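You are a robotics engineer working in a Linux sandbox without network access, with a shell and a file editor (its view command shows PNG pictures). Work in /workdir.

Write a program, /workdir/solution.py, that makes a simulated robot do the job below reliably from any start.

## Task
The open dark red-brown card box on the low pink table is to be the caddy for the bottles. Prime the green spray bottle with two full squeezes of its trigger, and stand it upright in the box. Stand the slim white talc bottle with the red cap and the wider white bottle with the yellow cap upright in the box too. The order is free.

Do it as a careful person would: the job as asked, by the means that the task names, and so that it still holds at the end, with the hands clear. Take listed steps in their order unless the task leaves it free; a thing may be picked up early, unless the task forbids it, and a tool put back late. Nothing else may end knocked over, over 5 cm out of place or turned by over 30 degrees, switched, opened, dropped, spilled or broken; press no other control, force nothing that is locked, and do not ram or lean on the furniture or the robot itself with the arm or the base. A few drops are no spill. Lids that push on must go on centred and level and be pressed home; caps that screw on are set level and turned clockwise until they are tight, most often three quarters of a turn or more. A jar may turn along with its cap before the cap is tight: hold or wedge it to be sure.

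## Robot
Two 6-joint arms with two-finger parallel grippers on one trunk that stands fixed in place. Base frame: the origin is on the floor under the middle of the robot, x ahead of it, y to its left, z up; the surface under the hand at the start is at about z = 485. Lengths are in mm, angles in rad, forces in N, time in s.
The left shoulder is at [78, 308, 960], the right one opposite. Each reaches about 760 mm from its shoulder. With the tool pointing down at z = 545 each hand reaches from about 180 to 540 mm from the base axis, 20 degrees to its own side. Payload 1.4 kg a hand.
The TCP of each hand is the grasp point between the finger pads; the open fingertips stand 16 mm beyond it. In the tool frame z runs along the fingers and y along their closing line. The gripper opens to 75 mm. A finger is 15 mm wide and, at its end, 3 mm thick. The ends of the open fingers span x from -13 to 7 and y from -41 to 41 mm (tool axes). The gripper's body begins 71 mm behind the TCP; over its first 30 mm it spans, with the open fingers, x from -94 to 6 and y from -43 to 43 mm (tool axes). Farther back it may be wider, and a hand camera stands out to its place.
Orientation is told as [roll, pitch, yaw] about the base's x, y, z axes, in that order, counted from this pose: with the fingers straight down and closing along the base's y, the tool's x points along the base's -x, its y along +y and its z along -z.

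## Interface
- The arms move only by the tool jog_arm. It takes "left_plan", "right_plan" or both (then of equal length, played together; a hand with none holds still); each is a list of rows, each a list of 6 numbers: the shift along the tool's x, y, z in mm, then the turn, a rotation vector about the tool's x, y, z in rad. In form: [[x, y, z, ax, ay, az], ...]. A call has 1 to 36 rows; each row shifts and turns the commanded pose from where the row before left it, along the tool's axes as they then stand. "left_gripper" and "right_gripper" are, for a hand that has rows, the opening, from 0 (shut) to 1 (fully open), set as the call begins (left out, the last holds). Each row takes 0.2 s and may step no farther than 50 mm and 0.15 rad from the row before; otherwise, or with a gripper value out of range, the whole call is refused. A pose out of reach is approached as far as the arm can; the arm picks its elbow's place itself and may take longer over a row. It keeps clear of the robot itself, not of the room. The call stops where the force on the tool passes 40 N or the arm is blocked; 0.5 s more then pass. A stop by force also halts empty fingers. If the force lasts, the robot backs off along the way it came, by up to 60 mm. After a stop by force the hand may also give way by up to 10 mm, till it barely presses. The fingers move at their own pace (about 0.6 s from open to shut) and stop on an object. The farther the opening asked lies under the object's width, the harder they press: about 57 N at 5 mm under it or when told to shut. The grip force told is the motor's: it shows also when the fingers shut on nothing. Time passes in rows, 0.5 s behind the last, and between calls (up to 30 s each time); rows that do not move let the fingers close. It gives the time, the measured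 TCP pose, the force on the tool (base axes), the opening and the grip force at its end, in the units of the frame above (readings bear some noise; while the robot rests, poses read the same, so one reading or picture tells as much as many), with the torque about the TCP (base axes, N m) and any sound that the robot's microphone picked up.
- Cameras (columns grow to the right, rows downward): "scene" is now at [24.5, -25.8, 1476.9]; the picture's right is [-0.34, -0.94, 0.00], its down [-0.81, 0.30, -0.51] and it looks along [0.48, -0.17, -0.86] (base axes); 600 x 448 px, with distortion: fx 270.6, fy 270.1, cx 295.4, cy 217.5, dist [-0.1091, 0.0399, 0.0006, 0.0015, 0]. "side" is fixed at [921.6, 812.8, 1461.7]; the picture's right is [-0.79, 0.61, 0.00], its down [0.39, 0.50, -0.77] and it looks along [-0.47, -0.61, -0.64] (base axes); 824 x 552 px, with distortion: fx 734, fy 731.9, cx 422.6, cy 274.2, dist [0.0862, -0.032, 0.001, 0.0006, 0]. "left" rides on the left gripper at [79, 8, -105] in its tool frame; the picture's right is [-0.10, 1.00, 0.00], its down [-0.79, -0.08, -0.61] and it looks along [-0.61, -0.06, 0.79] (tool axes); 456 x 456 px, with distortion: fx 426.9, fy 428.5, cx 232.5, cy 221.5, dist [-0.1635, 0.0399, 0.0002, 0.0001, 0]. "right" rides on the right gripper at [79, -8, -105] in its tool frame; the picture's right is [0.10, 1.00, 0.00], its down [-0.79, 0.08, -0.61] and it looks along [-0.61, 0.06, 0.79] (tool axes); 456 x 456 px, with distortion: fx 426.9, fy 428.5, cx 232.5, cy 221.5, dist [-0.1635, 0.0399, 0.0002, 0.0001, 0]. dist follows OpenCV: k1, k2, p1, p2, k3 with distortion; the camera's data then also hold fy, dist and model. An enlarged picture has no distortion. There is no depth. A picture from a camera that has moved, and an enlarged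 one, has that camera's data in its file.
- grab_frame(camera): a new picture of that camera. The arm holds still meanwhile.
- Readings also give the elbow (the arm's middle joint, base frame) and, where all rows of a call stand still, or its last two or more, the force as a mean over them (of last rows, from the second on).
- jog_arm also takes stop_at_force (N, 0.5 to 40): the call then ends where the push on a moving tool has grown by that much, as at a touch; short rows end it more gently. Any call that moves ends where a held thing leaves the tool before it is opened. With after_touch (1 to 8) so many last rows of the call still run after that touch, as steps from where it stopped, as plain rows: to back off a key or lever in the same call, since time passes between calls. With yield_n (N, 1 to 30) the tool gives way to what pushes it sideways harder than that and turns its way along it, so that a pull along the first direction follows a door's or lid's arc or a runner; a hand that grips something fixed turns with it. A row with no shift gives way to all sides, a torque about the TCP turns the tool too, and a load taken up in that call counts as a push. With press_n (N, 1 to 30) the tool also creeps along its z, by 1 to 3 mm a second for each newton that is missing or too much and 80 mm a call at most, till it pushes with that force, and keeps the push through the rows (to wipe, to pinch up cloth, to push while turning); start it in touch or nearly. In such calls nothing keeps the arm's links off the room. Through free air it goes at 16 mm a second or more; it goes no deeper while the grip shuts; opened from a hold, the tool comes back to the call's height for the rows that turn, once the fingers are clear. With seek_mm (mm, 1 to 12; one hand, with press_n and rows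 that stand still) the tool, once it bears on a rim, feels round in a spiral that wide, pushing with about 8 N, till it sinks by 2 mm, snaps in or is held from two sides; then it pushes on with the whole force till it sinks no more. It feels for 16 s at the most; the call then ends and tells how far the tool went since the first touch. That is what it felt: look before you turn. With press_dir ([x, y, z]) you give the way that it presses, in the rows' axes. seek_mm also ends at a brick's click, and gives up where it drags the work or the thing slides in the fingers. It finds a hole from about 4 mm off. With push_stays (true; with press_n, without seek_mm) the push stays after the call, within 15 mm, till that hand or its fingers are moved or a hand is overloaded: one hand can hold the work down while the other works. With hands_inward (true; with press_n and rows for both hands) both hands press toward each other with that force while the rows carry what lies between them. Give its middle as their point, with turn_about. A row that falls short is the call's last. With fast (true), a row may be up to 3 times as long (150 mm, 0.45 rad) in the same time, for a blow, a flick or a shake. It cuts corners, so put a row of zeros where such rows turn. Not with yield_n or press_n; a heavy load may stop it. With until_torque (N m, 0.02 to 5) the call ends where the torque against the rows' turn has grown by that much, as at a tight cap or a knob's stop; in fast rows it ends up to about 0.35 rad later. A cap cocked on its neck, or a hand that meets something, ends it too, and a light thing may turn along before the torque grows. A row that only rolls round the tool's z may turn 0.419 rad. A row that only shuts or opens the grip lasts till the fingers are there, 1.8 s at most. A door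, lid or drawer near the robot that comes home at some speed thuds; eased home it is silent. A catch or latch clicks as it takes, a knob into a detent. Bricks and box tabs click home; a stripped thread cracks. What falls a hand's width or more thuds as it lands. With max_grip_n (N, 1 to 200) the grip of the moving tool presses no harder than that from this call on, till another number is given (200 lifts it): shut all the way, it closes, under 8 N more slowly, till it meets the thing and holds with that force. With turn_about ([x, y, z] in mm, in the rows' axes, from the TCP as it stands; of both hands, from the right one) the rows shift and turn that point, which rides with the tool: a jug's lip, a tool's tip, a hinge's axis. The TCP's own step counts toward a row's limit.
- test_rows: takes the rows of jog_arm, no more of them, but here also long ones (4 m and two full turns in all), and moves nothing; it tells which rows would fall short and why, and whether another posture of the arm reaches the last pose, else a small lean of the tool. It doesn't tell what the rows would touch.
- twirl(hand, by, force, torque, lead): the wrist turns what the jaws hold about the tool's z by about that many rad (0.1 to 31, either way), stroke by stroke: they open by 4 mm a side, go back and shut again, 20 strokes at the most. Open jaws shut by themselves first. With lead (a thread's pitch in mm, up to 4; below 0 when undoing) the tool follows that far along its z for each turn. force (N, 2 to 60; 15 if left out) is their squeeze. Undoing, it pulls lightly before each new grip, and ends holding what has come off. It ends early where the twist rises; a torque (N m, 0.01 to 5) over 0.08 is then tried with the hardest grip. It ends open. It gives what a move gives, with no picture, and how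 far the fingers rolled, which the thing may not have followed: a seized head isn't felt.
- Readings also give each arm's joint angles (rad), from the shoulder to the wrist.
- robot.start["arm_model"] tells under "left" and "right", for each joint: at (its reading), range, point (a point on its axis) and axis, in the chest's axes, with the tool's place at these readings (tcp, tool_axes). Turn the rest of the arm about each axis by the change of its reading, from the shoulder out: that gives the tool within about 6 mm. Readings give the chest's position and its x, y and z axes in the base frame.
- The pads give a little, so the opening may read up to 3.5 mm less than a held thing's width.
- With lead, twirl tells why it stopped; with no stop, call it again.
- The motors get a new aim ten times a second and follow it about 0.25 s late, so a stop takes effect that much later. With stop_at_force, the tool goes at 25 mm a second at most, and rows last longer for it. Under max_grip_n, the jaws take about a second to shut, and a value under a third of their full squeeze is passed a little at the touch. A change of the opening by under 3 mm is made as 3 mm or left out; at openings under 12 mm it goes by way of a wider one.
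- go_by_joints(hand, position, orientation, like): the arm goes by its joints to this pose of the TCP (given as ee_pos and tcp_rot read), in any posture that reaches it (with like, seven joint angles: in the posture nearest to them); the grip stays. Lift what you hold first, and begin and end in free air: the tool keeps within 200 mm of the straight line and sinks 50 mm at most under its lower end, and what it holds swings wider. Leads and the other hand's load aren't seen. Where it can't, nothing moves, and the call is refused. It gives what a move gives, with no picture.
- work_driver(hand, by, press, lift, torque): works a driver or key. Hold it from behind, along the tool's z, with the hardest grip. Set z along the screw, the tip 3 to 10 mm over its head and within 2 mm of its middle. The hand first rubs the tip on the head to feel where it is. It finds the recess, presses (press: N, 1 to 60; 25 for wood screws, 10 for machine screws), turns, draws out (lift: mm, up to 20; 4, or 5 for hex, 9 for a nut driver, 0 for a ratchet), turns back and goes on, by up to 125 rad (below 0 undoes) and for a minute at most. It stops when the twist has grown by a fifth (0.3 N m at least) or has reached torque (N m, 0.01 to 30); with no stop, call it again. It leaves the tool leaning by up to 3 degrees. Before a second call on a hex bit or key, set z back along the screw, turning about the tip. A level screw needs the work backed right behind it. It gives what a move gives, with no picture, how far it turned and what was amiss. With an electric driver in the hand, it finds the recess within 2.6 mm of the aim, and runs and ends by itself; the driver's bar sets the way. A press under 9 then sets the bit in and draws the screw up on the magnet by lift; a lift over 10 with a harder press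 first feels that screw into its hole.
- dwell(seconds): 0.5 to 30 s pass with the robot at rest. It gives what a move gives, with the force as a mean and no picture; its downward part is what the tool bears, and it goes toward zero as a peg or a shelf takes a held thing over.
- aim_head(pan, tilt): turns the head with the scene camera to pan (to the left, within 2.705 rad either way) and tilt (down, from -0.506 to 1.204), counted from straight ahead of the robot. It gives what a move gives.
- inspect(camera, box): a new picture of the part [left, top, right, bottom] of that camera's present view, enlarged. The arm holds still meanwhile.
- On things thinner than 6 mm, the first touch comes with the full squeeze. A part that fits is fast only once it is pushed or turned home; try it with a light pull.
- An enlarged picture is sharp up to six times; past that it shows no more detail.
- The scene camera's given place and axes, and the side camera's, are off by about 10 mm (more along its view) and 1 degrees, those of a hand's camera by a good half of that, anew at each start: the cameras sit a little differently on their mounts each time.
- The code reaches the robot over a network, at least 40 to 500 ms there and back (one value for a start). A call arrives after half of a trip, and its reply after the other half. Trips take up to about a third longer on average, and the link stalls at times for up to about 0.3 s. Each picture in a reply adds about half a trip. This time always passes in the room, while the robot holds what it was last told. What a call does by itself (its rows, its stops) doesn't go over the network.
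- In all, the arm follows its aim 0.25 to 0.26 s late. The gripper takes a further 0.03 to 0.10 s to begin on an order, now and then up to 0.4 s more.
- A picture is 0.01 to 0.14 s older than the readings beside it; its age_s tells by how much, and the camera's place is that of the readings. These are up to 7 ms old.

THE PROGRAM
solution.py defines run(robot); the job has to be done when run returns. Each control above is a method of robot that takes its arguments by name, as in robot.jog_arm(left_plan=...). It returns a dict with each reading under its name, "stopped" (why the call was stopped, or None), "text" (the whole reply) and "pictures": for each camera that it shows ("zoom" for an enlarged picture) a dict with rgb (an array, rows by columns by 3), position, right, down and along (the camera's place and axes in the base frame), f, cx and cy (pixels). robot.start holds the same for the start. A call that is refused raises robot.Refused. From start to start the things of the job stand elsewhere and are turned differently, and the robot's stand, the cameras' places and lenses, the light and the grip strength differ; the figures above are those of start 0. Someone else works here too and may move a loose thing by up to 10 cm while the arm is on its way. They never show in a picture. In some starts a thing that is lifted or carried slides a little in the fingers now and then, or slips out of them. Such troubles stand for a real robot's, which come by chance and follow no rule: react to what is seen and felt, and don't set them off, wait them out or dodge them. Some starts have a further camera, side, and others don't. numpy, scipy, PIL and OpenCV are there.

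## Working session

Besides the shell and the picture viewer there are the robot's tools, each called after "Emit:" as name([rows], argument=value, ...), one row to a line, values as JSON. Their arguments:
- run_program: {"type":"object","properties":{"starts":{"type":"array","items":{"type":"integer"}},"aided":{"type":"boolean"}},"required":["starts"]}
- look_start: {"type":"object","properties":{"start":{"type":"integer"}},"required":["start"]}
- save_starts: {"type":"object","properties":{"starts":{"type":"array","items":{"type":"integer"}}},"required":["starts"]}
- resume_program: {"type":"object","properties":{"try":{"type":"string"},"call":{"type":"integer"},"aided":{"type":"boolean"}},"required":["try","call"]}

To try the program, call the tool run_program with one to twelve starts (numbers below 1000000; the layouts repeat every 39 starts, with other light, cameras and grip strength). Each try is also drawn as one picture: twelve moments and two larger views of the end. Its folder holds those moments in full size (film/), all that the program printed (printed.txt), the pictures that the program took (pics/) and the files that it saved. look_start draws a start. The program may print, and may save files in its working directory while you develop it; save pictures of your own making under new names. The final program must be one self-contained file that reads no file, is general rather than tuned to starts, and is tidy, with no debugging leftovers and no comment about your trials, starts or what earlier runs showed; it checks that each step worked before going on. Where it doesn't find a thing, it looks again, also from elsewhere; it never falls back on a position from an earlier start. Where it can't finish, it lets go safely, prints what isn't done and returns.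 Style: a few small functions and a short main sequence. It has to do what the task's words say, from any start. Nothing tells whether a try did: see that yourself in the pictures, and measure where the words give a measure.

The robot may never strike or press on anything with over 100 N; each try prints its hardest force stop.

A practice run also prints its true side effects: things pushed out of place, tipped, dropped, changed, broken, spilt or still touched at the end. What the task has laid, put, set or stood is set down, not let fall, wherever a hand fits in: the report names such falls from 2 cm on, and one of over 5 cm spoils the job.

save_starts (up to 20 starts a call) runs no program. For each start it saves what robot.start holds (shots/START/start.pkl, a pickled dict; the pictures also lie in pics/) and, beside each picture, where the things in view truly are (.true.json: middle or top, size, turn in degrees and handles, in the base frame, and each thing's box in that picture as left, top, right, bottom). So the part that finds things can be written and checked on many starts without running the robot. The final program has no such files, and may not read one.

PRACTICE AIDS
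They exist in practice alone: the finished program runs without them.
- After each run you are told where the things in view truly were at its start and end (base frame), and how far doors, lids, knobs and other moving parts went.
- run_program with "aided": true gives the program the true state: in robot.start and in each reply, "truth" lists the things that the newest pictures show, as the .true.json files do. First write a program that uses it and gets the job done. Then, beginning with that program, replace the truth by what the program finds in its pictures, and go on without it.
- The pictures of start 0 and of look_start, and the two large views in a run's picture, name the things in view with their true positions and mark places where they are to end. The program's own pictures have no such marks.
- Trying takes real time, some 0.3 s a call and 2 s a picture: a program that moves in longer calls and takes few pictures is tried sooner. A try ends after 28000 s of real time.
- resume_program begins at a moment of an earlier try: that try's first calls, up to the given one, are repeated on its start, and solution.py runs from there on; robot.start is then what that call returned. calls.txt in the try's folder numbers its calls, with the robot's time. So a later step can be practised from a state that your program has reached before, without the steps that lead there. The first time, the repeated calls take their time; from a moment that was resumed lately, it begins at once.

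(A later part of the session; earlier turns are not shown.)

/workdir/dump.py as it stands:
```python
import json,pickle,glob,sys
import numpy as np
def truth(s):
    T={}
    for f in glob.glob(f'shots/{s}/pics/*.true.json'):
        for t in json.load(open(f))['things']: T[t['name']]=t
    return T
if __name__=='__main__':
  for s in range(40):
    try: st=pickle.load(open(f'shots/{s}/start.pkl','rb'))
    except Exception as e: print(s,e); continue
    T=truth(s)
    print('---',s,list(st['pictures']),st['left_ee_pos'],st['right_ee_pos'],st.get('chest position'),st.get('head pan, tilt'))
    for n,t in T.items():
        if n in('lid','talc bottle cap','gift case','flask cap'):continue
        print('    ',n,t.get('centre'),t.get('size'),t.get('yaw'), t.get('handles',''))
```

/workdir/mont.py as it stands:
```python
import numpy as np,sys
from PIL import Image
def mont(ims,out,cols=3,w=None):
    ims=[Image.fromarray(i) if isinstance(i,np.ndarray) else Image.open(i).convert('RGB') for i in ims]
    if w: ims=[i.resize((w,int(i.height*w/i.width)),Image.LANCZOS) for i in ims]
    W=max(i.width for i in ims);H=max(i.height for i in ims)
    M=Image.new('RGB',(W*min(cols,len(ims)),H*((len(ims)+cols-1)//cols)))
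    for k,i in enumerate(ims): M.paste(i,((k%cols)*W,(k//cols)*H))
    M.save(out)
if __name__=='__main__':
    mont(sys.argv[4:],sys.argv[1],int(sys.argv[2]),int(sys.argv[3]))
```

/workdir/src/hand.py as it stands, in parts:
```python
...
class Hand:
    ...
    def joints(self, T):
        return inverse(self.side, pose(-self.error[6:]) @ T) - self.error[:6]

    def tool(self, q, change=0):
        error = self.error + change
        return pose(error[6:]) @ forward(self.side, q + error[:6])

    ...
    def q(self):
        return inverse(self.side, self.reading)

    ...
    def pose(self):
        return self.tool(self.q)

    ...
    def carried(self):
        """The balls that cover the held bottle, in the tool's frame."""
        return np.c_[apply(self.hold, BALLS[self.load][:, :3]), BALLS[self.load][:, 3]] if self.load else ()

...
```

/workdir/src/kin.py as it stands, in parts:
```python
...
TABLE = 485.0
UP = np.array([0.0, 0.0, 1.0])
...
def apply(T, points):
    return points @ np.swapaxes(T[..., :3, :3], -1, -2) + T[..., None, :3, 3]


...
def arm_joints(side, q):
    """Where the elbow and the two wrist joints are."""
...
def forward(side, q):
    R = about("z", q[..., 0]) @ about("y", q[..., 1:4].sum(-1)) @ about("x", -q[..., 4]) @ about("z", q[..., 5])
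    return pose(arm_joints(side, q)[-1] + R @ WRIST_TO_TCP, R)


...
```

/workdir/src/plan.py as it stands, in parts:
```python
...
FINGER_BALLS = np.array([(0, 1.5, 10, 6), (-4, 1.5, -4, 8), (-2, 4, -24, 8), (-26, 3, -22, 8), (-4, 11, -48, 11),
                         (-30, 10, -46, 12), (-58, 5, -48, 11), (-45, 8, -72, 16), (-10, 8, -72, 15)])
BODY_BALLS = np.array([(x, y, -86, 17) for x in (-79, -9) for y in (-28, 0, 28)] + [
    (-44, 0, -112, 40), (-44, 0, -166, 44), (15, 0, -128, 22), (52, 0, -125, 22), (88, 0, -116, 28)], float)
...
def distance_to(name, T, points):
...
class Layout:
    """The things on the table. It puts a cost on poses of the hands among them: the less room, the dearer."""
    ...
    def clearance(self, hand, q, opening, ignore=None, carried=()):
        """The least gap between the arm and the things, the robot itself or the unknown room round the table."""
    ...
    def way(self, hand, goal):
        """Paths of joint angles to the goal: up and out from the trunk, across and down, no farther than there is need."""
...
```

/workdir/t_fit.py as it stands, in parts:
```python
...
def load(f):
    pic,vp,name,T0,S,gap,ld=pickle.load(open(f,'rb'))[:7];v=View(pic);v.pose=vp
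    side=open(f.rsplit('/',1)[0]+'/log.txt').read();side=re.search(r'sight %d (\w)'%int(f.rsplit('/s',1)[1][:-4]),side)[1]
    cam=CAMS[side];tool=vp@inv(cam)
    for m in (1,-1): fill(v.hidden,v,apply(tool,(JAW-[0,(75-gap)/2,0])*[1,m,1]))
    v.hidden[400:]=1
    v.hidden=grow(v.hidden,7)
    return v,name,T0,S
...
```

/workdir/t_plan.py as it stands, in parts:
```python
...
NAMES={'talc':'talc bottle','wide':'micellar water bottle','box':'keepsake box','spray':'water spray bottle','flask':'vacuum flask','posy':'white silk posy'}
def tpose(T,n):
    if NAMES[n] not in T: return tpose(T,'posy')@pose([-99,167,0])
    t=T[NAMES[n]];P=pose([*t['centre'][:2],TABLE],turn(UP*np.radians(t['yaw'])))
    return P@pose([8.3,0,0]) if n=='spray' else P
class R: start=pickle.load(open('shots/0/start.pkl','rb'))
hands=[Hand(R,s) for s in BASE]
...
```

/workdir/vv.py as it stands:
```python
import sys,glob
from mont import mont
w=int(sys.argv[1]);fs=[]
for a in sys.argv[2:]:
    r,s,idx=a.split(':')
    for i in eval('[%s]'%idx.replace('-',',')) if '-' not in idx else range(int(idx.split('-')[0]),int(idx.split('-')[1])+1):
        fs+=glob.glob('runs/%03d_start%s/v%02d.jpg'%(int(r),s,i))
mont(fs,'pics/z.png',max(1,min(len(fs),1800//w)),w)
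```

```bash
cd /workdir && python vv.py 450 13:4:3,4,15,16,43,17 13:7:3,6,7,8,14,15; grep -vE "grip|hold|lower| at" runs/013_start4/log.txt | sed -n '75,140p' | grep -E "STEP|TROUBLE|map|pin" | cut -c1-260
```

```text
 339   694 TROUBLE the talc bottle isn't where it was
 357   734 pin 71 talc (array([264., -49.]), 'err [  6.8 -18.2] LEAN 42')
 357   734 map 72 |box [480. 335.] err [0.3 0.5] yaw -0 |flask [257. -95.] err [-1.  -9.1] |posy [420.  11.] err [-4.8 -2.4] |talc [264. -49.] err [  6.8 -18.2] LEAN 42 |wide [428. 315.] err [-0.7  1.1] |spray [306. 404.] err [2. 7.] yaw 3
 357   734 STEP 3s shift talc l t-52 h114 z76
 364   755 TROUBLE the talc bottle isn't where it was
 382   796 pin 76 talc (array([210., -17.]), 'err [-15.2  -3.7]')
 382   796 map 77 |box [480. 334.] err [0.4 0.5] yaw -0 |flask [257. -95.] err [-1.  -9.1] |posy [420.  11.] err [-4.8 -2.4] |talc [210. -17.] err [-15.2  -3.7] |wide [428. 315.] err [-0.7  1.1] |spray [306. 404.] err [2. 7.] yaw 3
 382   796 STEP 1s stow talc l t-45 h124 z90
 440   913 map 87 |box [478. 333.] err [-1.7 -0.5] yaw 0 |flask [257. -95.] err [ 0.  -6.1] |posy [384.  10.] err [-24.9  -0.4] |wide [428. 315.] err [-0.7  1.1] |spray [306. 404.] err [2. 7.] yaw 3 |talc [550. 364.] err [6.3 4.1]
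 440   913 STEP 0s stow spray l t-15 h-52 z211
 487   983 pin 98 talc (array([546., 355.]), 'err [ 2.2 -5.4]')
 487   983 map 99 |box [478. 336.] err [-2.5  1.9] yaw -0 |flask [257. -95.] err [ 0.  -6.1] |posy [384.  10.] err [-24.9  -0.4] |wide [428. 315.] err [-0.7  1.1] |talc [546. 355.] err [ 2.2 -5.4] |spray [497. 339.] err [-0.5  0.2] yaw -1
 487   983 STEP 0s None
```

View /workdir/pics/z.png

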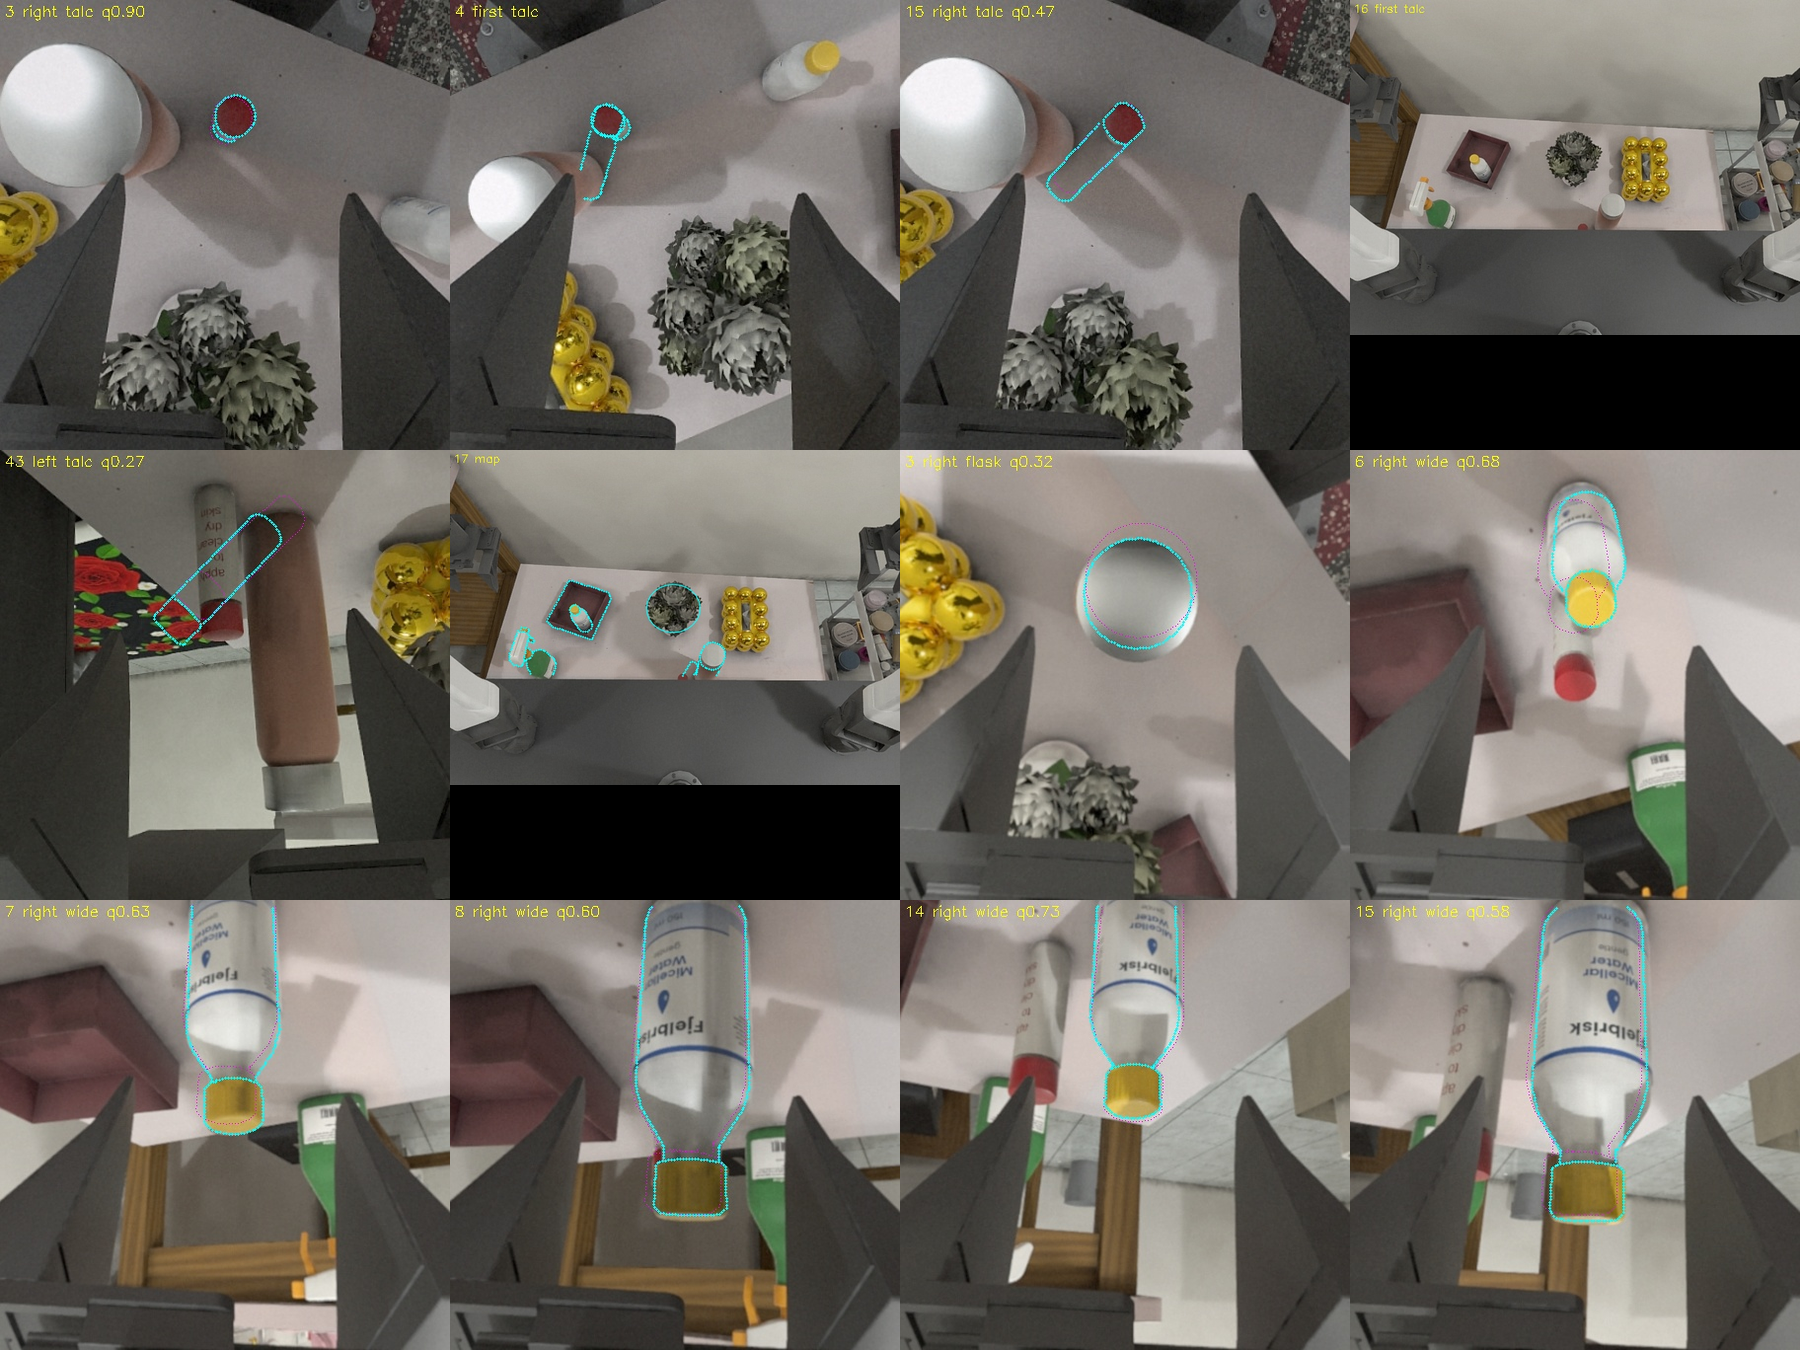

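```bash
cd /workdir && head -c 1500 runs/013_start7/calls.txt; echo; sed -n '42,46p' runs/013_start7/calls.txt | cut -c1-900; ls runs/013_start7 | head -20; grep -B3 -A2 "get to" runs/013_start1/log.txt runs/013_start22/log.txt | cut -c1-220; grep -B6 -A3 "get where" runs/013_start4/log.txt | cut -c1-250
```

```text
1 1.4 s jog_arm
2 4.4 s jog_arm
3 5.3 s jog_arm
4 6.7 s jog_arm
5 7.7 s jog_arm
6 10.6 s jog_arm
7 12.0 s jog_arm
8 14.6 s jog_arm
9 15.8 s aim_head
10 15.8 s inspect
11 21.8 s jog_arm
12 22.7 s jog_arm
13 24.1 s jog_arm
14 24.1 s grab_frame
15 25.6 s jog_arm
16 26.8 s jog_arm
17 32.2 s jog_arm
18 36.2 s jog_arm
19 37.2 s jog_arm
20 38.7 s jog_arm
21 38.8 s grab_frame
22 40.3 s jog_arm
23 41.2 s jog_arm
24 44.4 s jog_arm
25 44.5 s grab_frame
26 46.5 s jog_arm
27 46.5 s grab_frame
28 48.2 s jog_arm
29 48.3 s grab_frame
30 48.4 s grab_frame
31 52.0 s jog_arm
32 53.0 s jog_arm
33 53.0 s grab_frame
34 55.2 s jog_arm
35 56.1 s jog_arm
36 57.1 s jog_arm
37 58.3 s jog_arm
38 58.4 s grab_frame
39 59.8 s jog_arm
40 61.8 s jog_arm
41 61.8 s grab_frame
42 63.7 s jog_arm
43 64.4 s jog_arm
44 65.2 s jog_arm
45 66.0 s jog_arm
46 67.4 s jog_arm
47 70.3 s jog_arm
48 71.7 s jog_arm
49 73.0 s jog_arm
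50 74.3 s jog_arm
51 78.4 s jog_arm
52 79.5 s aim_head
53 79.5 s inspect
54 83.9 s jog_arm
55 84.9 s jog_arm
56 86.2 s jog_arm
57 86.3 s grab_frame
58 88.1 s jog_arm
59 89.1 s jog_arm
60 96.6 s jog_arm
61 97.4 s jog_arm
62 97.4 s grab_frame
63 97.9 s grab_frame
64 104.0 s jog_arm
65 104.0 s grab_frame
66 106.7 s jog_arm
67 107.5 s jog_arm
68 107.5 s grab_frame
69 109.0 s jog_arm
70 111.1 s jog_arm
71 111.9 s jog_arm
72 111.9 s grab_frame
73 113.8 s jog_arm
74 114.5 s jog_arm
75 115.3 s jog_arm
76 116.0 s jog_arm
77 117.4 s jog_arm
78 120.3 s jog_arm
79 121.5 s jog_arm
80 122.9 s jog_arm
81 124.5 s
42 63.7 s jog_arm
43 64.4 s jog_arm
44 65.2 s jog_arm
45 66.0 s jog_arm
46 67.4 s jog_arm
calls.txt
film
film.png
log.txt
n04.pkl
n05.pkl
n100.pkl
n11.pkl
n12.pkl
n18.pkl
n19.pkl
n29.pkl
n39.pkl
n46.pkl
n47.pkl
n54.pkl
n55.pkl
n64.pkl
n75.pkl
n76.pkl
runs/013_start1/log.txt- 188   278  at [-0.9 -0.4 -0.2]
runs/013_start1/log.txt- 194   285  grip 46.1 28.7 trig 20.0
runs/013_start1/log.txt- 201   295  sight 38 r spray  q 0.54 m 0.9 s 1.6 [2.7 1.1 0.5] [ 0.8  0.3 -3.6] E [ 0.6  0.1  0.3  0.9 -0.9 -3.1] [-0.4 20.1  2. ] err [-7.3 25.1] yaw -7
runs/013_start1/log.txt: 204   299 TROUBLE the hand doesn't get to the spray bottle
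runs/013_start1/log.txt- 214   320  sight 39 r box  q 0.84 m 0.5 s 1.2 [ 3.7  1.3 -2.7] [-0.4 -0.1  2. ] E [ 0.6 -0.   0.2  1.2 -0.8 -2.2] [-4.2 19.7  3. ] err [-6.6 25.6] yaw 0
runs/013_start1/log.txt- 217   324  sight 40 r spray  q 0.52 m 0.4 s 0.7 [-0.6 -1.1  2.5] [ 0.4  0.4 -0.1] E [ 0.7  0.1  0.3  0.9 -1.2 -2.1] [-5.4 20.9  2.5] err [-13.2  24.4] yaw 1
--
runs/013_start22/log.txt- 736  1249  sight 160 r spray  q 0.59 m 4.2 s 0.9 [ 6.2 -2.4 -5.3] [-0.9 -0.4 -3.7] E [-0.5 -0.4 -2.   3.7 -1.  -3. ] [ 8.1 -8.1 -8.5] err [ 9.1 -6.4] yaw -2
runs/013_start22/log.txt- 739  1256  sight 161 r spray  q 0.56 m 3.0 s 1.9 [ 1.7 -4.2  2.6] [0.6 0.9 3. ] E [-0.6 -0.3 -2.1  3.5 -1.  -2.9] [ 6.6 -6.2 -8.9] err [ 9.9 -9.1] yaw 0
runs/013_start22/log.txt- 744  1263  sight 162 r spray  q 0.61 m 3.1 s 1.2 [ 1.4 -0.   2.1] [ 1.2  1.2 -2.9] E [-0.4 -0.1 -2.1  3.4 -1.3 -3.1] [ 6.2 -6.6 -9.9] err [10.8 -9.8] yaw -2
runs/013_start22/log.txt: 748  1269 TROUBLE the hand doesn't get to the spray bottle
runs/013_start22/log.txt- 754  1282 END
 162   297 TEXT ['left hand out of reach, approached as far as the arm can: row 5 (row 5: joint 4 at its end (1 is at the shoulder); short by 3.0 mm and 0.0 rad)']
 163   298 TEXT ['left hand out of reach, approached as far as the arm can: row 1 (row 1: joint 4 at its end (1 is at the shoulder); short by 6.0 mm and 0.0 rad)']
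 164   299 TEXT ['left hand out of reach, approached as far as the arm can: row 1 (row 1: joint 4 at its end (1 is at the shoulder); short by 6.0 mm and 0.0 rad)']
 165   300 TEXT ['left hand out of reach, approached as far as the arm can: row 1 (row 1: joint 4 at its end (1 is at the shoulder); short by 5.0 mm and 0.0 rad)']
 166   302 TEXT ['left hand out of reach, approached as far as the arm can: row 1 (row 1: joint 4 at its end (1 is at the shoulder); short by 5.0 mm and 0.0 rad)']
 167   303 TEXT ['left hand out of reach, approached as far as the arm can: row 2 (row 2: joint 4 at its end (1 is at the shoulder); short by 6.0 mm and 0.0 rad)']
 167   303 TROUBLE the left hand doesn't get where it should
 168   304 TEXT ['left hand out of reach, approached as far as the arm can: row 2 (row 2: joint 4 at its end (1 is at the shoulder); short by 13.0 mm and 0.035 rad)']
 169   305 TEXT ['left hand out of reach, approached as far as the arm can: row 2 (row 2: joint 4 at its end (1 is at the shoulder); short by 12.0 mm and 0.035 rad)']
 170   307 TEXT ['left hand out of reach, approached as far as the arm can: row 2 (row 2: joint 4 at its end (1 is at the shoulder); short by 12.0 mm and 0.017 rad)']
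```

```bash
cd /workdir && awk '$1>=382 && $1<=441' runs/013_start4/log.txt | cut -c1-220; python vv.py 450 13:4:78-87; python - <<'EOF'
import pickle
st=pickle.load(open('/workdir/shots/0/start.pkl','rb'))
print([j['range'] for j in st['arm_model']['left']['joints']] if 'joints' in st['arm_model']['left'] else st['arm_model']['left'])
EOF
```

```text
 382   796  sight 75 r talc  q 0.82 m 0.1 s 0.5 [ 0.1 -0.1  0.8] [-0.3  0.3  0.4] E [ 0.  -0.5 -0.1  3.2 -2.7 -0.9] [-1.3  5.1  5.6] err [-15.2  -3.7]
 382   796 pin 76 talc (array([210., -17.]), 'err [-15.2  -3.7]')
 382   796 map 77 |box [480. 334.] err [0.4 0.5] yaw -0 |flask [257. -95.] err [-1.  -9.1] |posy [420.  11.] err [-4.8 -2.4] |talc [210. -17.] err [-15.2  -3.7] |wide [428. 315.] err [-0.7  1.1] |spray [306. 404.] err [2
 382   796 STEP 1s stow talc l t-45 h124 z90
 388   813  sight 78 l talc  q 0.69 m 2.4 s 2.0 [ 9.3 -4.8 -2.3] [-1.1  0.2  0.4] E [-0.5  0.3 -0.6  1.2 -0.1  0.1] [0.4 3.9 4.4] err [-12.8  -4.1]
 396   834  sight 79 l talc  q 0.58 m 1.5 s 0.7 [ 4.7  0.2 -2.6] [-1.2 -0.2 -0.8] E [-0.6  0.3 -0.2  0.9 -0.  -0.6] [-0.1  3.3  6.9] err [-11.1  -3.6]
 401   840  sight 80 l talc  q 0.64 m 1.8 s 0.4 [-0.4  2.8  3.7] [0.6 0.5 0.2] E [-0.6  0.4 -0.5  1.1  0.1 -0.2] [-0.9  2.5  4.7] err [-11.1  -2. ]
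 405   847  at [-1.2  3.1  1.3]
 408   850  grip 28.6 51.5 trig -0.0
 415   873  hold 83 talc q 0.96 m 0.8 [-2.3  0.5  5.7] [ 0.1 -0.8  0.3] gap 28.6
 415   873  sight 84 l box  q 0.90 m 0.7 s 2.4 [-6.2 -0.3  0.7] [0.3 0.7 0.2] E [-0.8  0.4 -0.6  0.8 -0.1 -0.6] [-0.4  4.6  4. ] err [-1.7 -0.5] yaw 0
 428   889  lower l t-44 h-117 z88 66/2 58/4 48/3 38/5 27/6 16/4 12/3 9/1 7/3 4/7 4/4 4/5 xy [ 3.1 -0.1] gap 28.6
 434   898  sight 86 l talc  q 0.79 m 1.4 s 0.6 [ 2.1 -1.7  6.1] [-0.  -0.7 -0.3] E [-0.6  0.6 -0.5  0.7 -0.5 -0.3] [0.6 4.6 2.6] err [-4.1 -3. ]
 440   913 map 87 |box [478. 333.] err [-1.7 -0.5] yaw 0 |flask [257. -95.] err [ 0.  -6.1] |posy [384.  10.] err [-24.9  -0.4] |wide [428. 315.] err [-0.7  1.1] |spray [306. 404.] err [2. 7.] yaw 3 |talc [550. 364.] err
 440   913 STEP 0s stow spray l t-15 h-52 z211
{'at': [-0.41452, 0.7552, 0.0, 1.76104, 0.63652, 1.58144, -0.40893], 'range': [[-2.58309, 3.01942], [-1.53589, 2.05949], [0.0, 0.0], [0.03491, 3.05433], [-1.53589, 1.53589], [0.03491, 3.10669], [-2.05949, 2.05949]], 'point': [[60.0, 300.0, -40.9], [78.3, 308.0, 0.0], [78.3, 308.0, 0.0], [243.9, 380.9, 192.2], [419.7, 458.3, 28.7], [455.1, 473.9, -45.7], [418.5, 458.2, -80.6]], 'axis': [[0.0, 0.0, -1.0], [-0.4028, 0.9153, 0.0], [0.0, 0.0, 0.0], [-0.4028, 0.9153, 0.0], [-0.4028, 0.9153, 0.0], [0.9152, 0.4028, -0.0111], [0.0145, -0.0053, 0.9999]], 'slides': [False, False, False, False, False, False, False], 'tcp': [372.6, 458.6, -210.9], 'tool_axes': [[-0.9999, -0.0057, 0.0144], [-0.0056, 1.0, 0.0054], [-0.0145, 0.0053, -0.9999]]}
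```

View /workdir/pics/z.png

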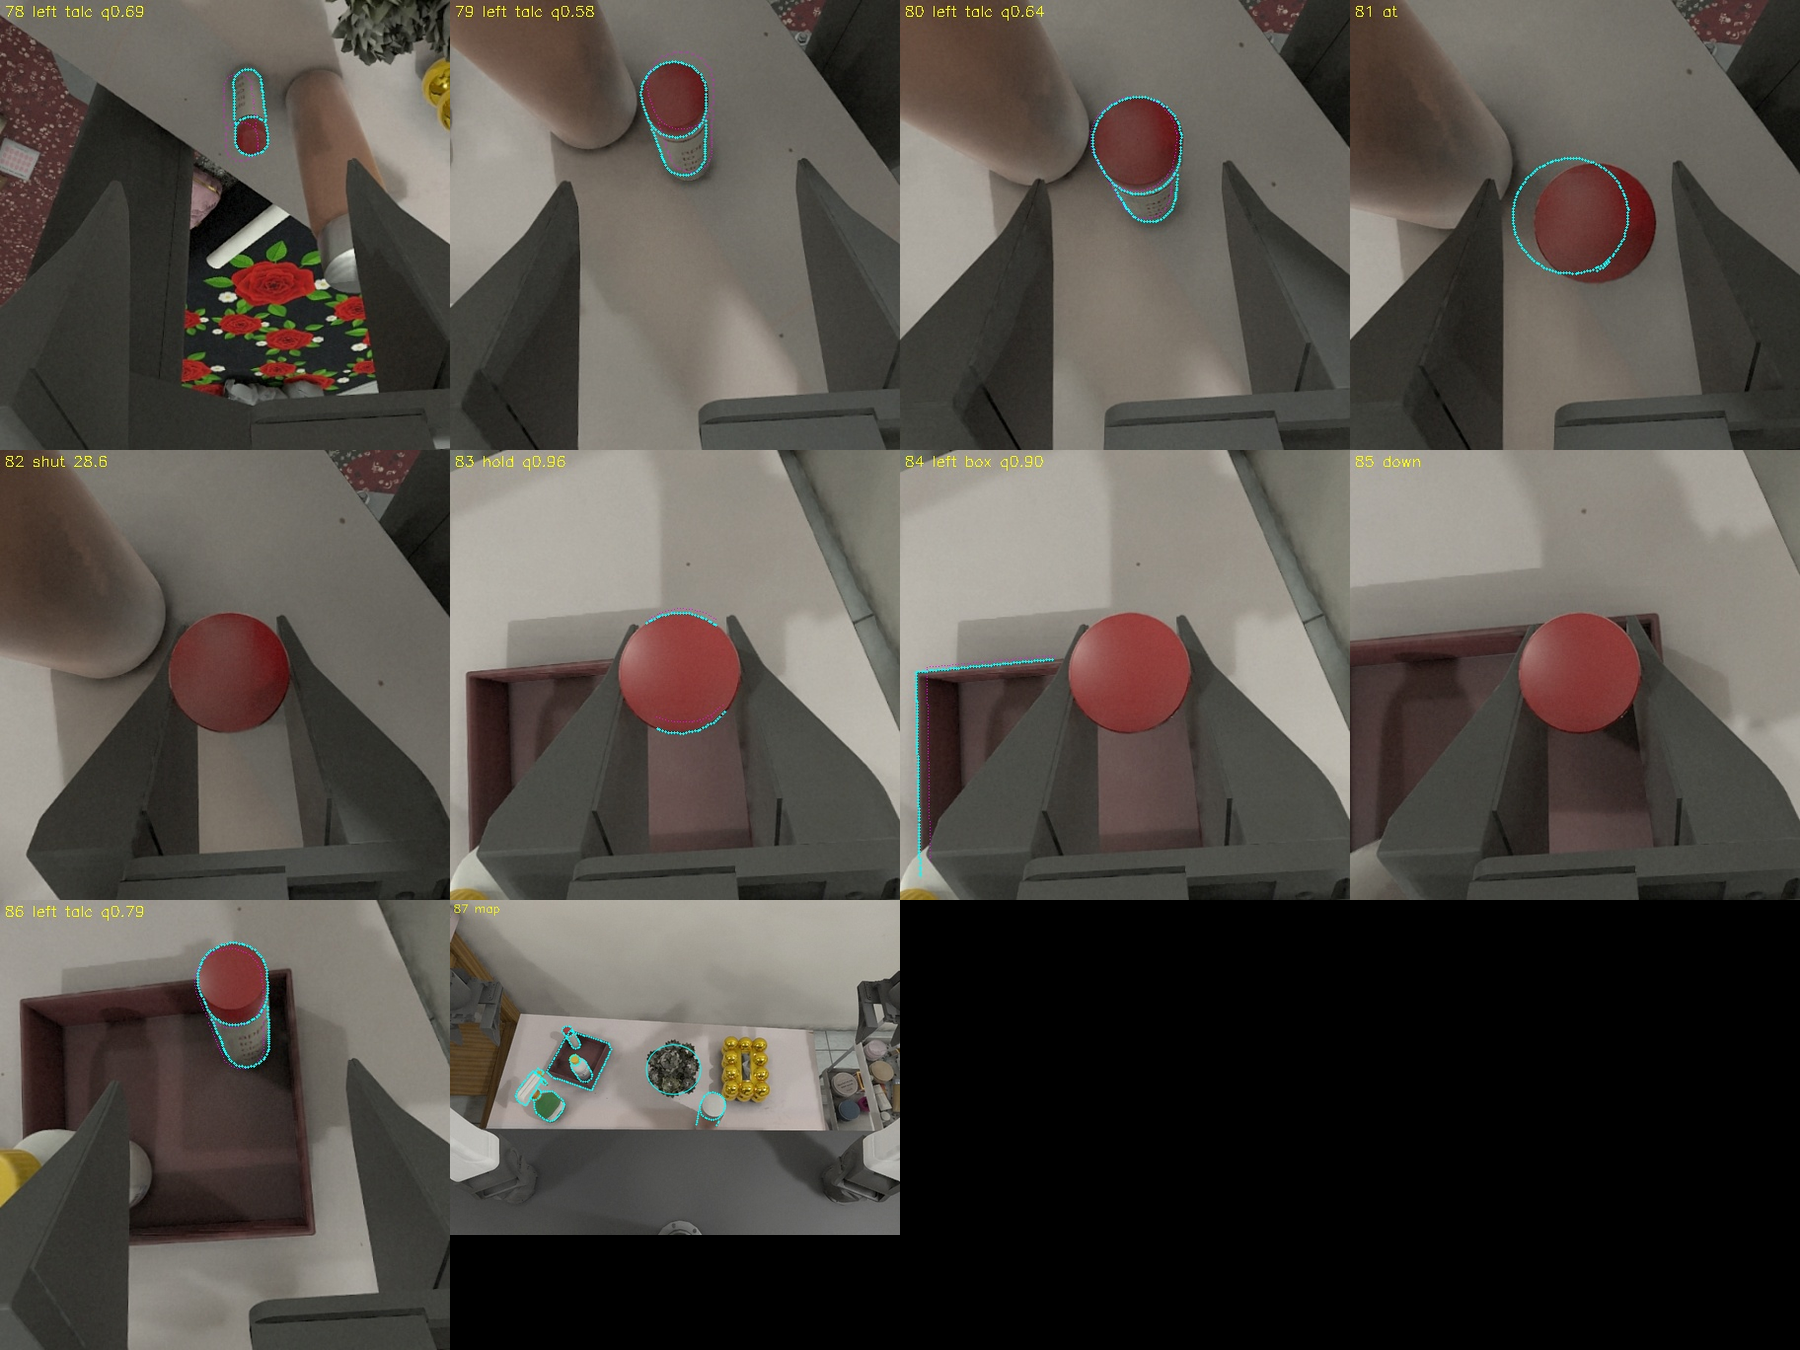

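View /workdir/runs/013_start4/film.png

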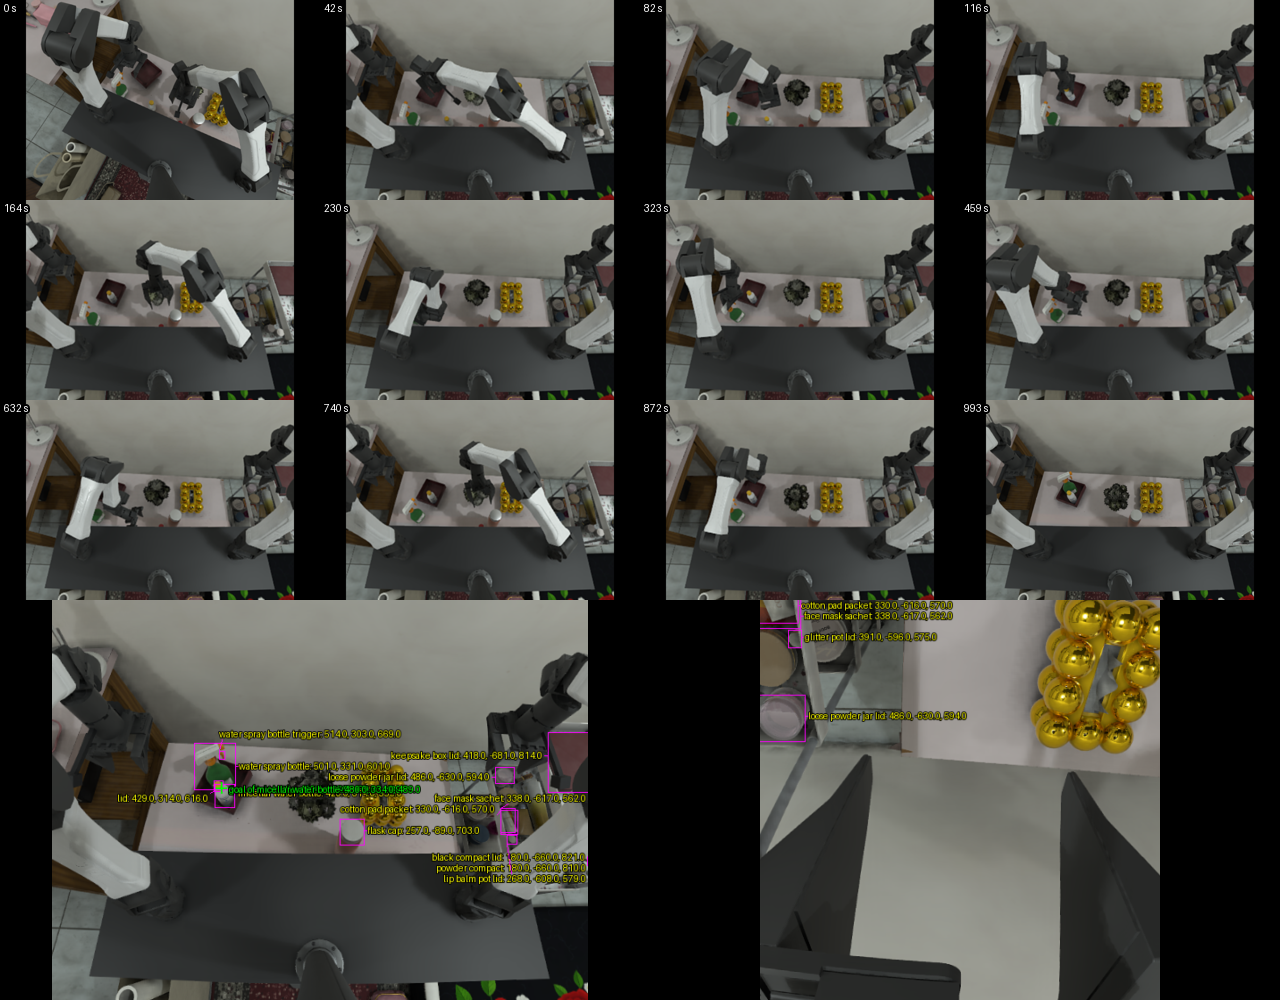

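```bash
cd /workdir && export OMP_NUM_THREADS=1 && cat > t_x.py <<'EOF'
exec(open('t_plan.py').read().split("if __name__")[0])
T=truth(4);things={n:tpose(T,n) for n in NAMES};h=hands[0]
cam=h.camera
for i in (78,79,80):
    vp=pickle.load(open('runs/013_start4/s%d.pkl'%i,'rb'))[1];tool=vp@inv(cam)
    for back in (0,45) if i==80 else (0,):
        t=tool@pose([0,0,back]);q=h.joints(t[None])
        finger=FINGER_BALLS+[0,37,0,0];balls=np.array([*finger,*finger*[1,-1,1,1],*BODY_BALLS])
        e,w,w2=arm_joints('left',q)
        P=np.vstack([apply(t,balls[:,:3]),w,w+.25*(e-w)]);R=np.r_[balls[:,3],42,38]
        d=distance_to('posy',things['posy'],P)-R;k=np.argsort(d)[:3]
        print(i,back,t[:3,3],q[0].round(2).tolist(),[(int(j),round(d[j]),(P[j]-things['posy'][:3,3]).round().tolist(),int(R[j])) for j in k])
EOF
python t_x.py; python - <<'EOF'
import pickle,numpy as np,cv2,sys
sys.path.insert(0,'/workdir')
from mont import mont
ims=[]
for n in ('n77','n87'):
    pic=pickle.load(open(f'/workdir/runs/013_start4/{n}.pkl','rb'))[0];im=pic['rgb'];H,W=im.shape[:2]
    ims.append(np.ascontiguousarray((255*(im[int(.25*H):int(.72*H),int(.35*W):int(.7*W)]/255.)**.75).astype('uint8')))
mont(ims,'/workdir/pics/z.png',2,600)
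EOF
```

```text
78 0 [312.6  87.3 810.7] [-0.74, 0.4, 2.03, 0.71, -0.18, 1.62] [(0, 90, [-87.0, 46.0, 316.0], 6), (1, 103, [-88.0, 45.0, 331.0], 8), (10, 107, [-142.0, 99.0, 330.0], 8)]
79 0 [247.5  38.9 643.4] [-0.47, 1.21, 2.03, -0.02, -0.79, -1.46] [(16, 20, [-96.0, 73.0, 177.0], 16), (17, 21, [-109.0, 52.0, 202.0], 15), (14, 22, [-109.0, 47.0, 170.0], 12)]
80 0 [230.3   5.4 603.6] [-0.59, 1.36, 1.95, -0.21, -0.78, -1.63] [(16, 19, [-113.0, 39.0, 138.0], 16), (17, 28, [-126.0, 18.0, 163.0], 15), (15, 28, [-119.0, 34.0, 112.0], 11)]
80 45 [213.7 -21.6 571.7] [-0.7, 1.48, 1.86, -0.35, -0.77, -1.77] [(16, 29, [-130.0, 12.0, 106.0], 16), (25, 33, [-134.0, 92.0, 173.0], 44), (18, 33, [-126.0, 50.0, 92.0], 17)]
```

View /workdir/pics/z.png

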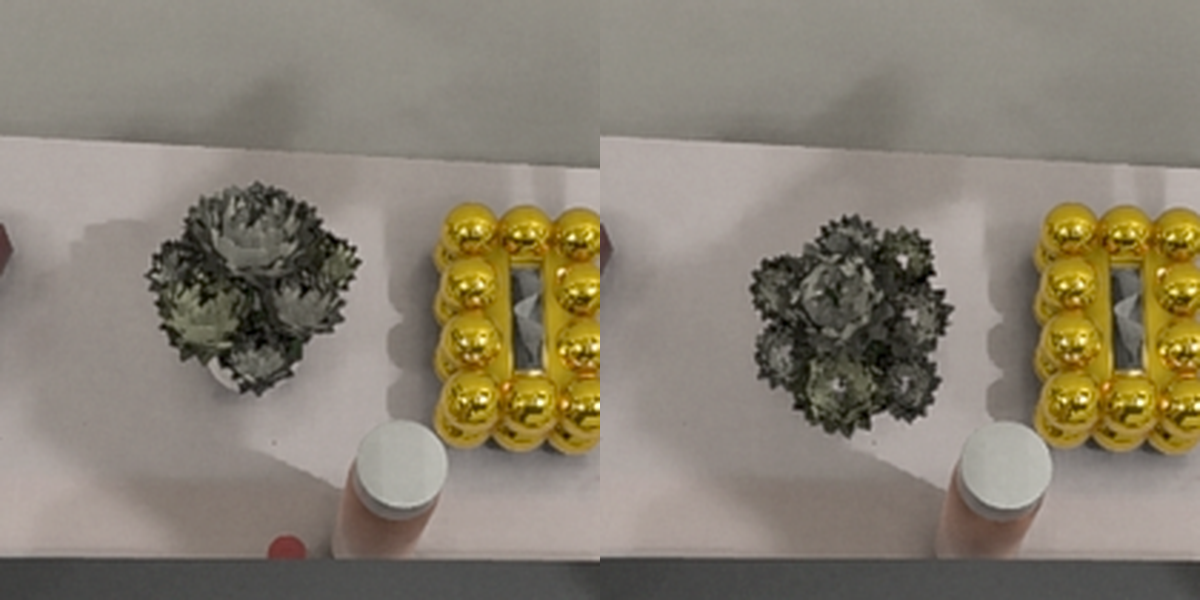

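```bash
cd /workdir && export OMP_NUM_THREADS=1 && cat > t_x.py <<'EOF'
exec(open('t_plan.py').read().split("if __name__")[0])
T=truth(4);things={n:tpose(T,n) for n in NAMES};h=hands[0]
things['talc']=pose([212,-17,TABLE]);things['wide']=pose([428,315,TABLE]);things['posy']=pose([420,11,TABLE]);things['flask']=pose([257,-95,TABLE])
h.error=np.r_[np.radians([-.5,.3,-.6,1.2,-.1,.1]),.4,3.9,4.4]
def tool(i): return pickle.load(open('runs/013_start4/s%d.pkl'%i,'rb'))[1]@inv(h.camera)
def go(A,B,th):
    h.reading=forward('left',h.joints(A));L=Layout(hands,th,[t[:2,3] for t in things.values()])
    paths=L.way(h,B);q=np.vstack(paths)[::15]
    r=L.clearance(h,q,h.gap,None,h.carried());r2=L.clearance(h,q,h.gap,'posy',h.carried())
    for a,b,c in zip(q,r,r2): print(h.tool(a)[:3,3],a.round(2).tolist(),round(b),'POSY' if b<c else '')
h.gap=75;go(tool(78),tool(79),things);print()
g=tool(80)@pose([0,0,45]);h.load='talc';h.hold=inv(g)@things['talc'];h.gap=29;th=dict(things);del th['talc']
go(pose(75*UP)@g,tool(84),th)
EOF
python t_x.py
```

```text
[312.6  87.3 810.7] [-0.75, 0.42, 2.04, 0.68, -0.17, 1.61] 63 
[312.6  87.3 821. ] [-0.75, 0.39, 2.02, 0.72, -0.17, 1.61] 63 
[312.6  87.3 831.4] [-0.75, 0.37, 2.0, 0.75, -0.17, 1.61] 63 
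[312.6  87.3 841.7] [-0.75, 0.35, 1.98, 0.79, -0.17, 1.61] 63 
[312.6  87.3 852. ] [-0.75, 0.33, 1.96, 0.83, -0.17, 1.61] 63 
[312.6  87.3 862.4] [-0.75, 0.31, 1.94, 0.87, -0.17, 1.61] 63 
[312.6  87.3 872.7] [-0.75, 0.3, 1.92, 0.91, -0.17, 1.61] 63 
[312.6  87.3 883.1] [-0.75, 0.28, 1.9, 0.95, -0.17, 1.61] 63 
[312.6  87.3 893.4] [-0.75, 0.27, 1.87, 0.99, -0.17, 1.61] 63 
[312.6  87.3 903.7] [-0.75, 0.26, 1.84, 1.03, -0.17, 1.61] 66 
[312.6  87.3 913.4] [-0.75, 0.25, 1.81, 1.07, -0.17, 1.61] 69 
[298.   96.4 904.1] [-0.72, 0.25, 1.85, 1.04, -0.24, 1.3] 65 
[281.3 100.9 897.1] [-0.69, 0.26, 1.88, 1.01, -0.3, 0.99] 62 
[264.2 100.7 892.9] [-0.66, 0.26, 1.91, 0.97, -0.36, 0.68] 52 
[248.7  96.  891.7] [-0.63, 0.26, 1.94, 0.94, -0.42, 0.36] 39 
[236.4  87.5 893.2] [-0.61, 0.27, 1.98, 0.91, -0.48, 0.05] 39 
[228.7  76.7 896.8] [-0.58, 0.27, 2.01, 0.88, -0.54, -0.26] 44 
[226.3  64.9 901.7] [-0.55, 0.28, 2.04, 0.85, -0.6, -0.57] 46 
[229.3  53.8 906.8] [-0.52, 0.28, 2.08, 0.82, -0.67, -0.88] 36 
[237.   44.6 911.1] [-0.5, 0.28, 2.11, 0.79, -0.73, -1.19] 33 
[247.5  38.9 913.4] [-0.47, 0.29, 2.14, 0.76, -0.78, -1.48] 37 
[247.5  38.9 886.2] [-0.47, 0.35, 2.18, 0.66, -0.78, -1.48] 37 
[247.5  38.9 859. ] [-0.47, 0.43, 2.21, 0.55, -0.78, -1.48] 37 
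[247.5  38.9 831.9] [-0.47, 0.52, 2.23, 0.45, -0.78, -1.48] 37 
[247.5  38.9 804.7] [-0.47, 0.61, 2.23, 0.35, -0.78, -1.48] 37 
[247.5  38.9 777.5] [-0.47, 0.71, 2.23, 0.25, -0.78, -1.48] 37 
[247.5  38.9 750.3] [-0.47, 0.81, 2.21, 0.17, -0.78, -1.48] 45 POSY
[247.5  38.9 723.1] [-0.47, 0.92, 2.18, 0.1, -0.78, -1.48] 24 POSY
[247.5  38.9 695.9] [-0.47, 1.02, 2.14, 0.03, -0.78, -1.48] 17 POSY
[247.5  38.9 668.8] [-0.47, 1.13, 2.09, -0.02, -0.78, -1.48] 17 POSY

[213.7 -21.6 646.7] [-0.7, 1.21, 2.08, -0.32, -0.77, -1.79] 26 
[213.7 -21.6 680. ] [-0.7, 1.08, 2.15, -0.26, -0.77, -1.79] 26 
[213.7 -21.6 713.2] [-0.7, 0.95, 2.21, -0.19, -0.77, -1.79] 26 
[213.7 -21.6 746.4] [-0.7, 0.81, 2.25, -0.1, -0.77, -1.79] 26 
[213.7 -21.6 779.6] [-0.7, 0.68, 2.27, 0.01, -0.77, -1.79] 26 
[213.7 -21.6 812.8] [-0.7, 0.56, 2.28, 0.13, -0.77, -1.79] 23 
[213.7 -21.6 846.1] [-0.7, 0.45, 2.26, 0.26, -0.77, -1.79] 23 
[213.7 -21.6 879.3] [-0.7, 0.34, 2.23, 0.39, -0.77, -1.79] 23 
[213.7 -21.6 912.5] [-0.7, 0.26, 2.18, 0.53, -0.77, -1.79] 23 
[213.7 -21.6 945.7] [-0.7, 0.19, 2.12, 0.66, -0.77, -1.79] 24 
[213.7 -21.6 976.7] [-0.7, 0.14, 2.04, 0.79, -0.77, -1.79] 30 
[242.   -2.6 955.8] [-0.6, 0.38, 1.81, 1.06, -0.77, -1.37] 53 
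[273.8  24.9 934.3] [-0.52, 0.64, 1.51, 1.36, -0.67, -0.96] 86 
[331.1  49.2 896.9] [-0.47, 0.9, 1.13, 1.5, -0.49, -0.6] 101 
[423.8  65.9 845.9] [-0.45, 1.18, 0.64, 1.5, -0.25, -0.28] 58 
[448.  121.8 776.9] [-0.44, 1.38, 0.5, 1.5, 0.01, 0.02] 17 POSY
[478.6 175.9 787.6] [-0.42, 1.37, 0.5, 1.5, 0.27, 0.31] 19 
[515.1 226.  819.8] [-0.39, 1.35, 0.5, 1.5, 0.51, 0.64] 23 
[511.8 286.7 926.1] [-0.33, 1.0, 0.86, 1.5, 0.69, 1.01] 54 
[520.2 333.1 957.3] [-0.25, 0.79, 1.15, 1.28, 0.78, 1.43] 66 
[542.8 365.2 976.7] [-0.17, 0.64, 1.34, 0.99, 0.78, 1.8] 82 
[542.8 365.2 943.8] [-0.17, 0.67, 1.42, 0.88, 0.78, 1.8] 51 
[542.8 365.2 910.9] [-0.17, 0.71, 1.49, 0.77, 0.78, 1.8] 51 
[542.8 365.2 877.9] [-0.17, 0.77, 1.53, 0.67, 0.78, 1.8] 51 
[542.8 365.2 845. ] [-0.17, 0.83, 1.56, 0.57, 0.78, 1.8] 42 
[542.8 365.2 812.1] [-0.17, 0.91, 1.57, 0.49, 0.78, 1.8] 39 
[542.8 365.2 779.1] [-0.17, 0.99, 1.57, 0.41, 0.78, 1.8] 35 
[542.8 365.2 746.2] [-0.17, 1.08, 1.55, 0.34, 0.78, 1.8] 35 
[542.8 365.2 713.3] [-0.17, 1.18, 1.51, 0.28, 0.78, 1.8] 35 
[542.8 365.2 680.3] [-0.17, 1.28, 1.45, 0.24, 0.78, 1.8] 35 
```

```bash
cd /workdir && awk '$1>=456 && $1<=505' runs/013_start22/log.txt | cut -c1-300; python vv.py 450 13:22:99,104,105,106,107,108,109,161
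```

```text
 456   793  sight 97 r spray  q 0.46 m 1.1 s 0.7 [-11.4   3.1  -0.3] [ 1.1 -0.4  1.7] E [-0.9 -0.4 -1.4  3.7 -0.5 -3.8] [  9.1  -5.6 -13.4] err [  1.9 -12.3] yaw -0
 456   793 pin 98 spray (array([460., -71.]), 'err [  1.9 -12.3] yaw -0')
 456   793 map 99 |box [684. -83.] err [ 23.3 -15.8] yaw -0 |flask [ 311. -159.] err [ 14.7 -18.6] |posy [ 494. -205.] err [  9.8 -17.5] |talc [636. -47.] err [ 21.  -14.8] |wide [710. -61.] err [ 24.4 -16.1] |spray [460. -71.] err [  1.9 -12.3] yaw -0
 456   793 STEP 1s shift spray r t15 h-12 z209
 458   798  sight 100 r spray  q 0.42 m 0.2 s 0.7 [-0.1  0.4  0.7] [ 0.5 -0.3 -0. ] E [-0.9 -0.3 -1.4  3.8 -0.6 -3.8] [  9.4  -5.2 -13.5] err [  1.6 -12.6] yaw -0
 461   802  sight 101 r spray  q 0.47 m 0.4 s 1.6 [-0.7 -2.4 -0.8] [-0.4  0.8  0.1] E [-0.9 -0.4 -1.4  3.6 -0.6 -3.7] [  8.7  -5.1 -13.7] err [  1.9 -13.5] yaw -0
 465   807  sight 102 r spray  q 0.55 m 1.0 s 1.3 [ 2.4  0.1 -1.3] [0. 1. 0.] E [-0.9 -0.5 -1.3  3.4 -0.7 -3.8] [  7.3  -5.1 -13.2] err [  3.9 -13.3] yaw 0
 467   811  at [0.4 0.3 0.8]
 470   814  grip 23.8 58.1 trig -0.0
 475   821  hold 105 spray q 0.62 m 1.3 [ 2.9  0.1 -0.3] [ 0.3 -5.4  0.1] gap 23.8
 484   833  lower r t20 h-26 z208 74/-5 74/-4 61/-4 52/-3 48/-1 47/2 xy [2.8 1.3] gap 23.8
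 485   833 TROUBLE the spray bottle didn't come down where it should
 488   837  hold 107 spray q 0.61 m 0.5 [-0.3 -0.2  1. ] [ 0.4 -1.   0.4] gap 23.8
 502   855  lower r t21 h34 z207 68/-3 58/-3 46/-4 36/-3 26/-2 14/-6 13/-3 6/-2 4/-1 3/2 3/0 xy [0.4 0.3] gap 23.8
```

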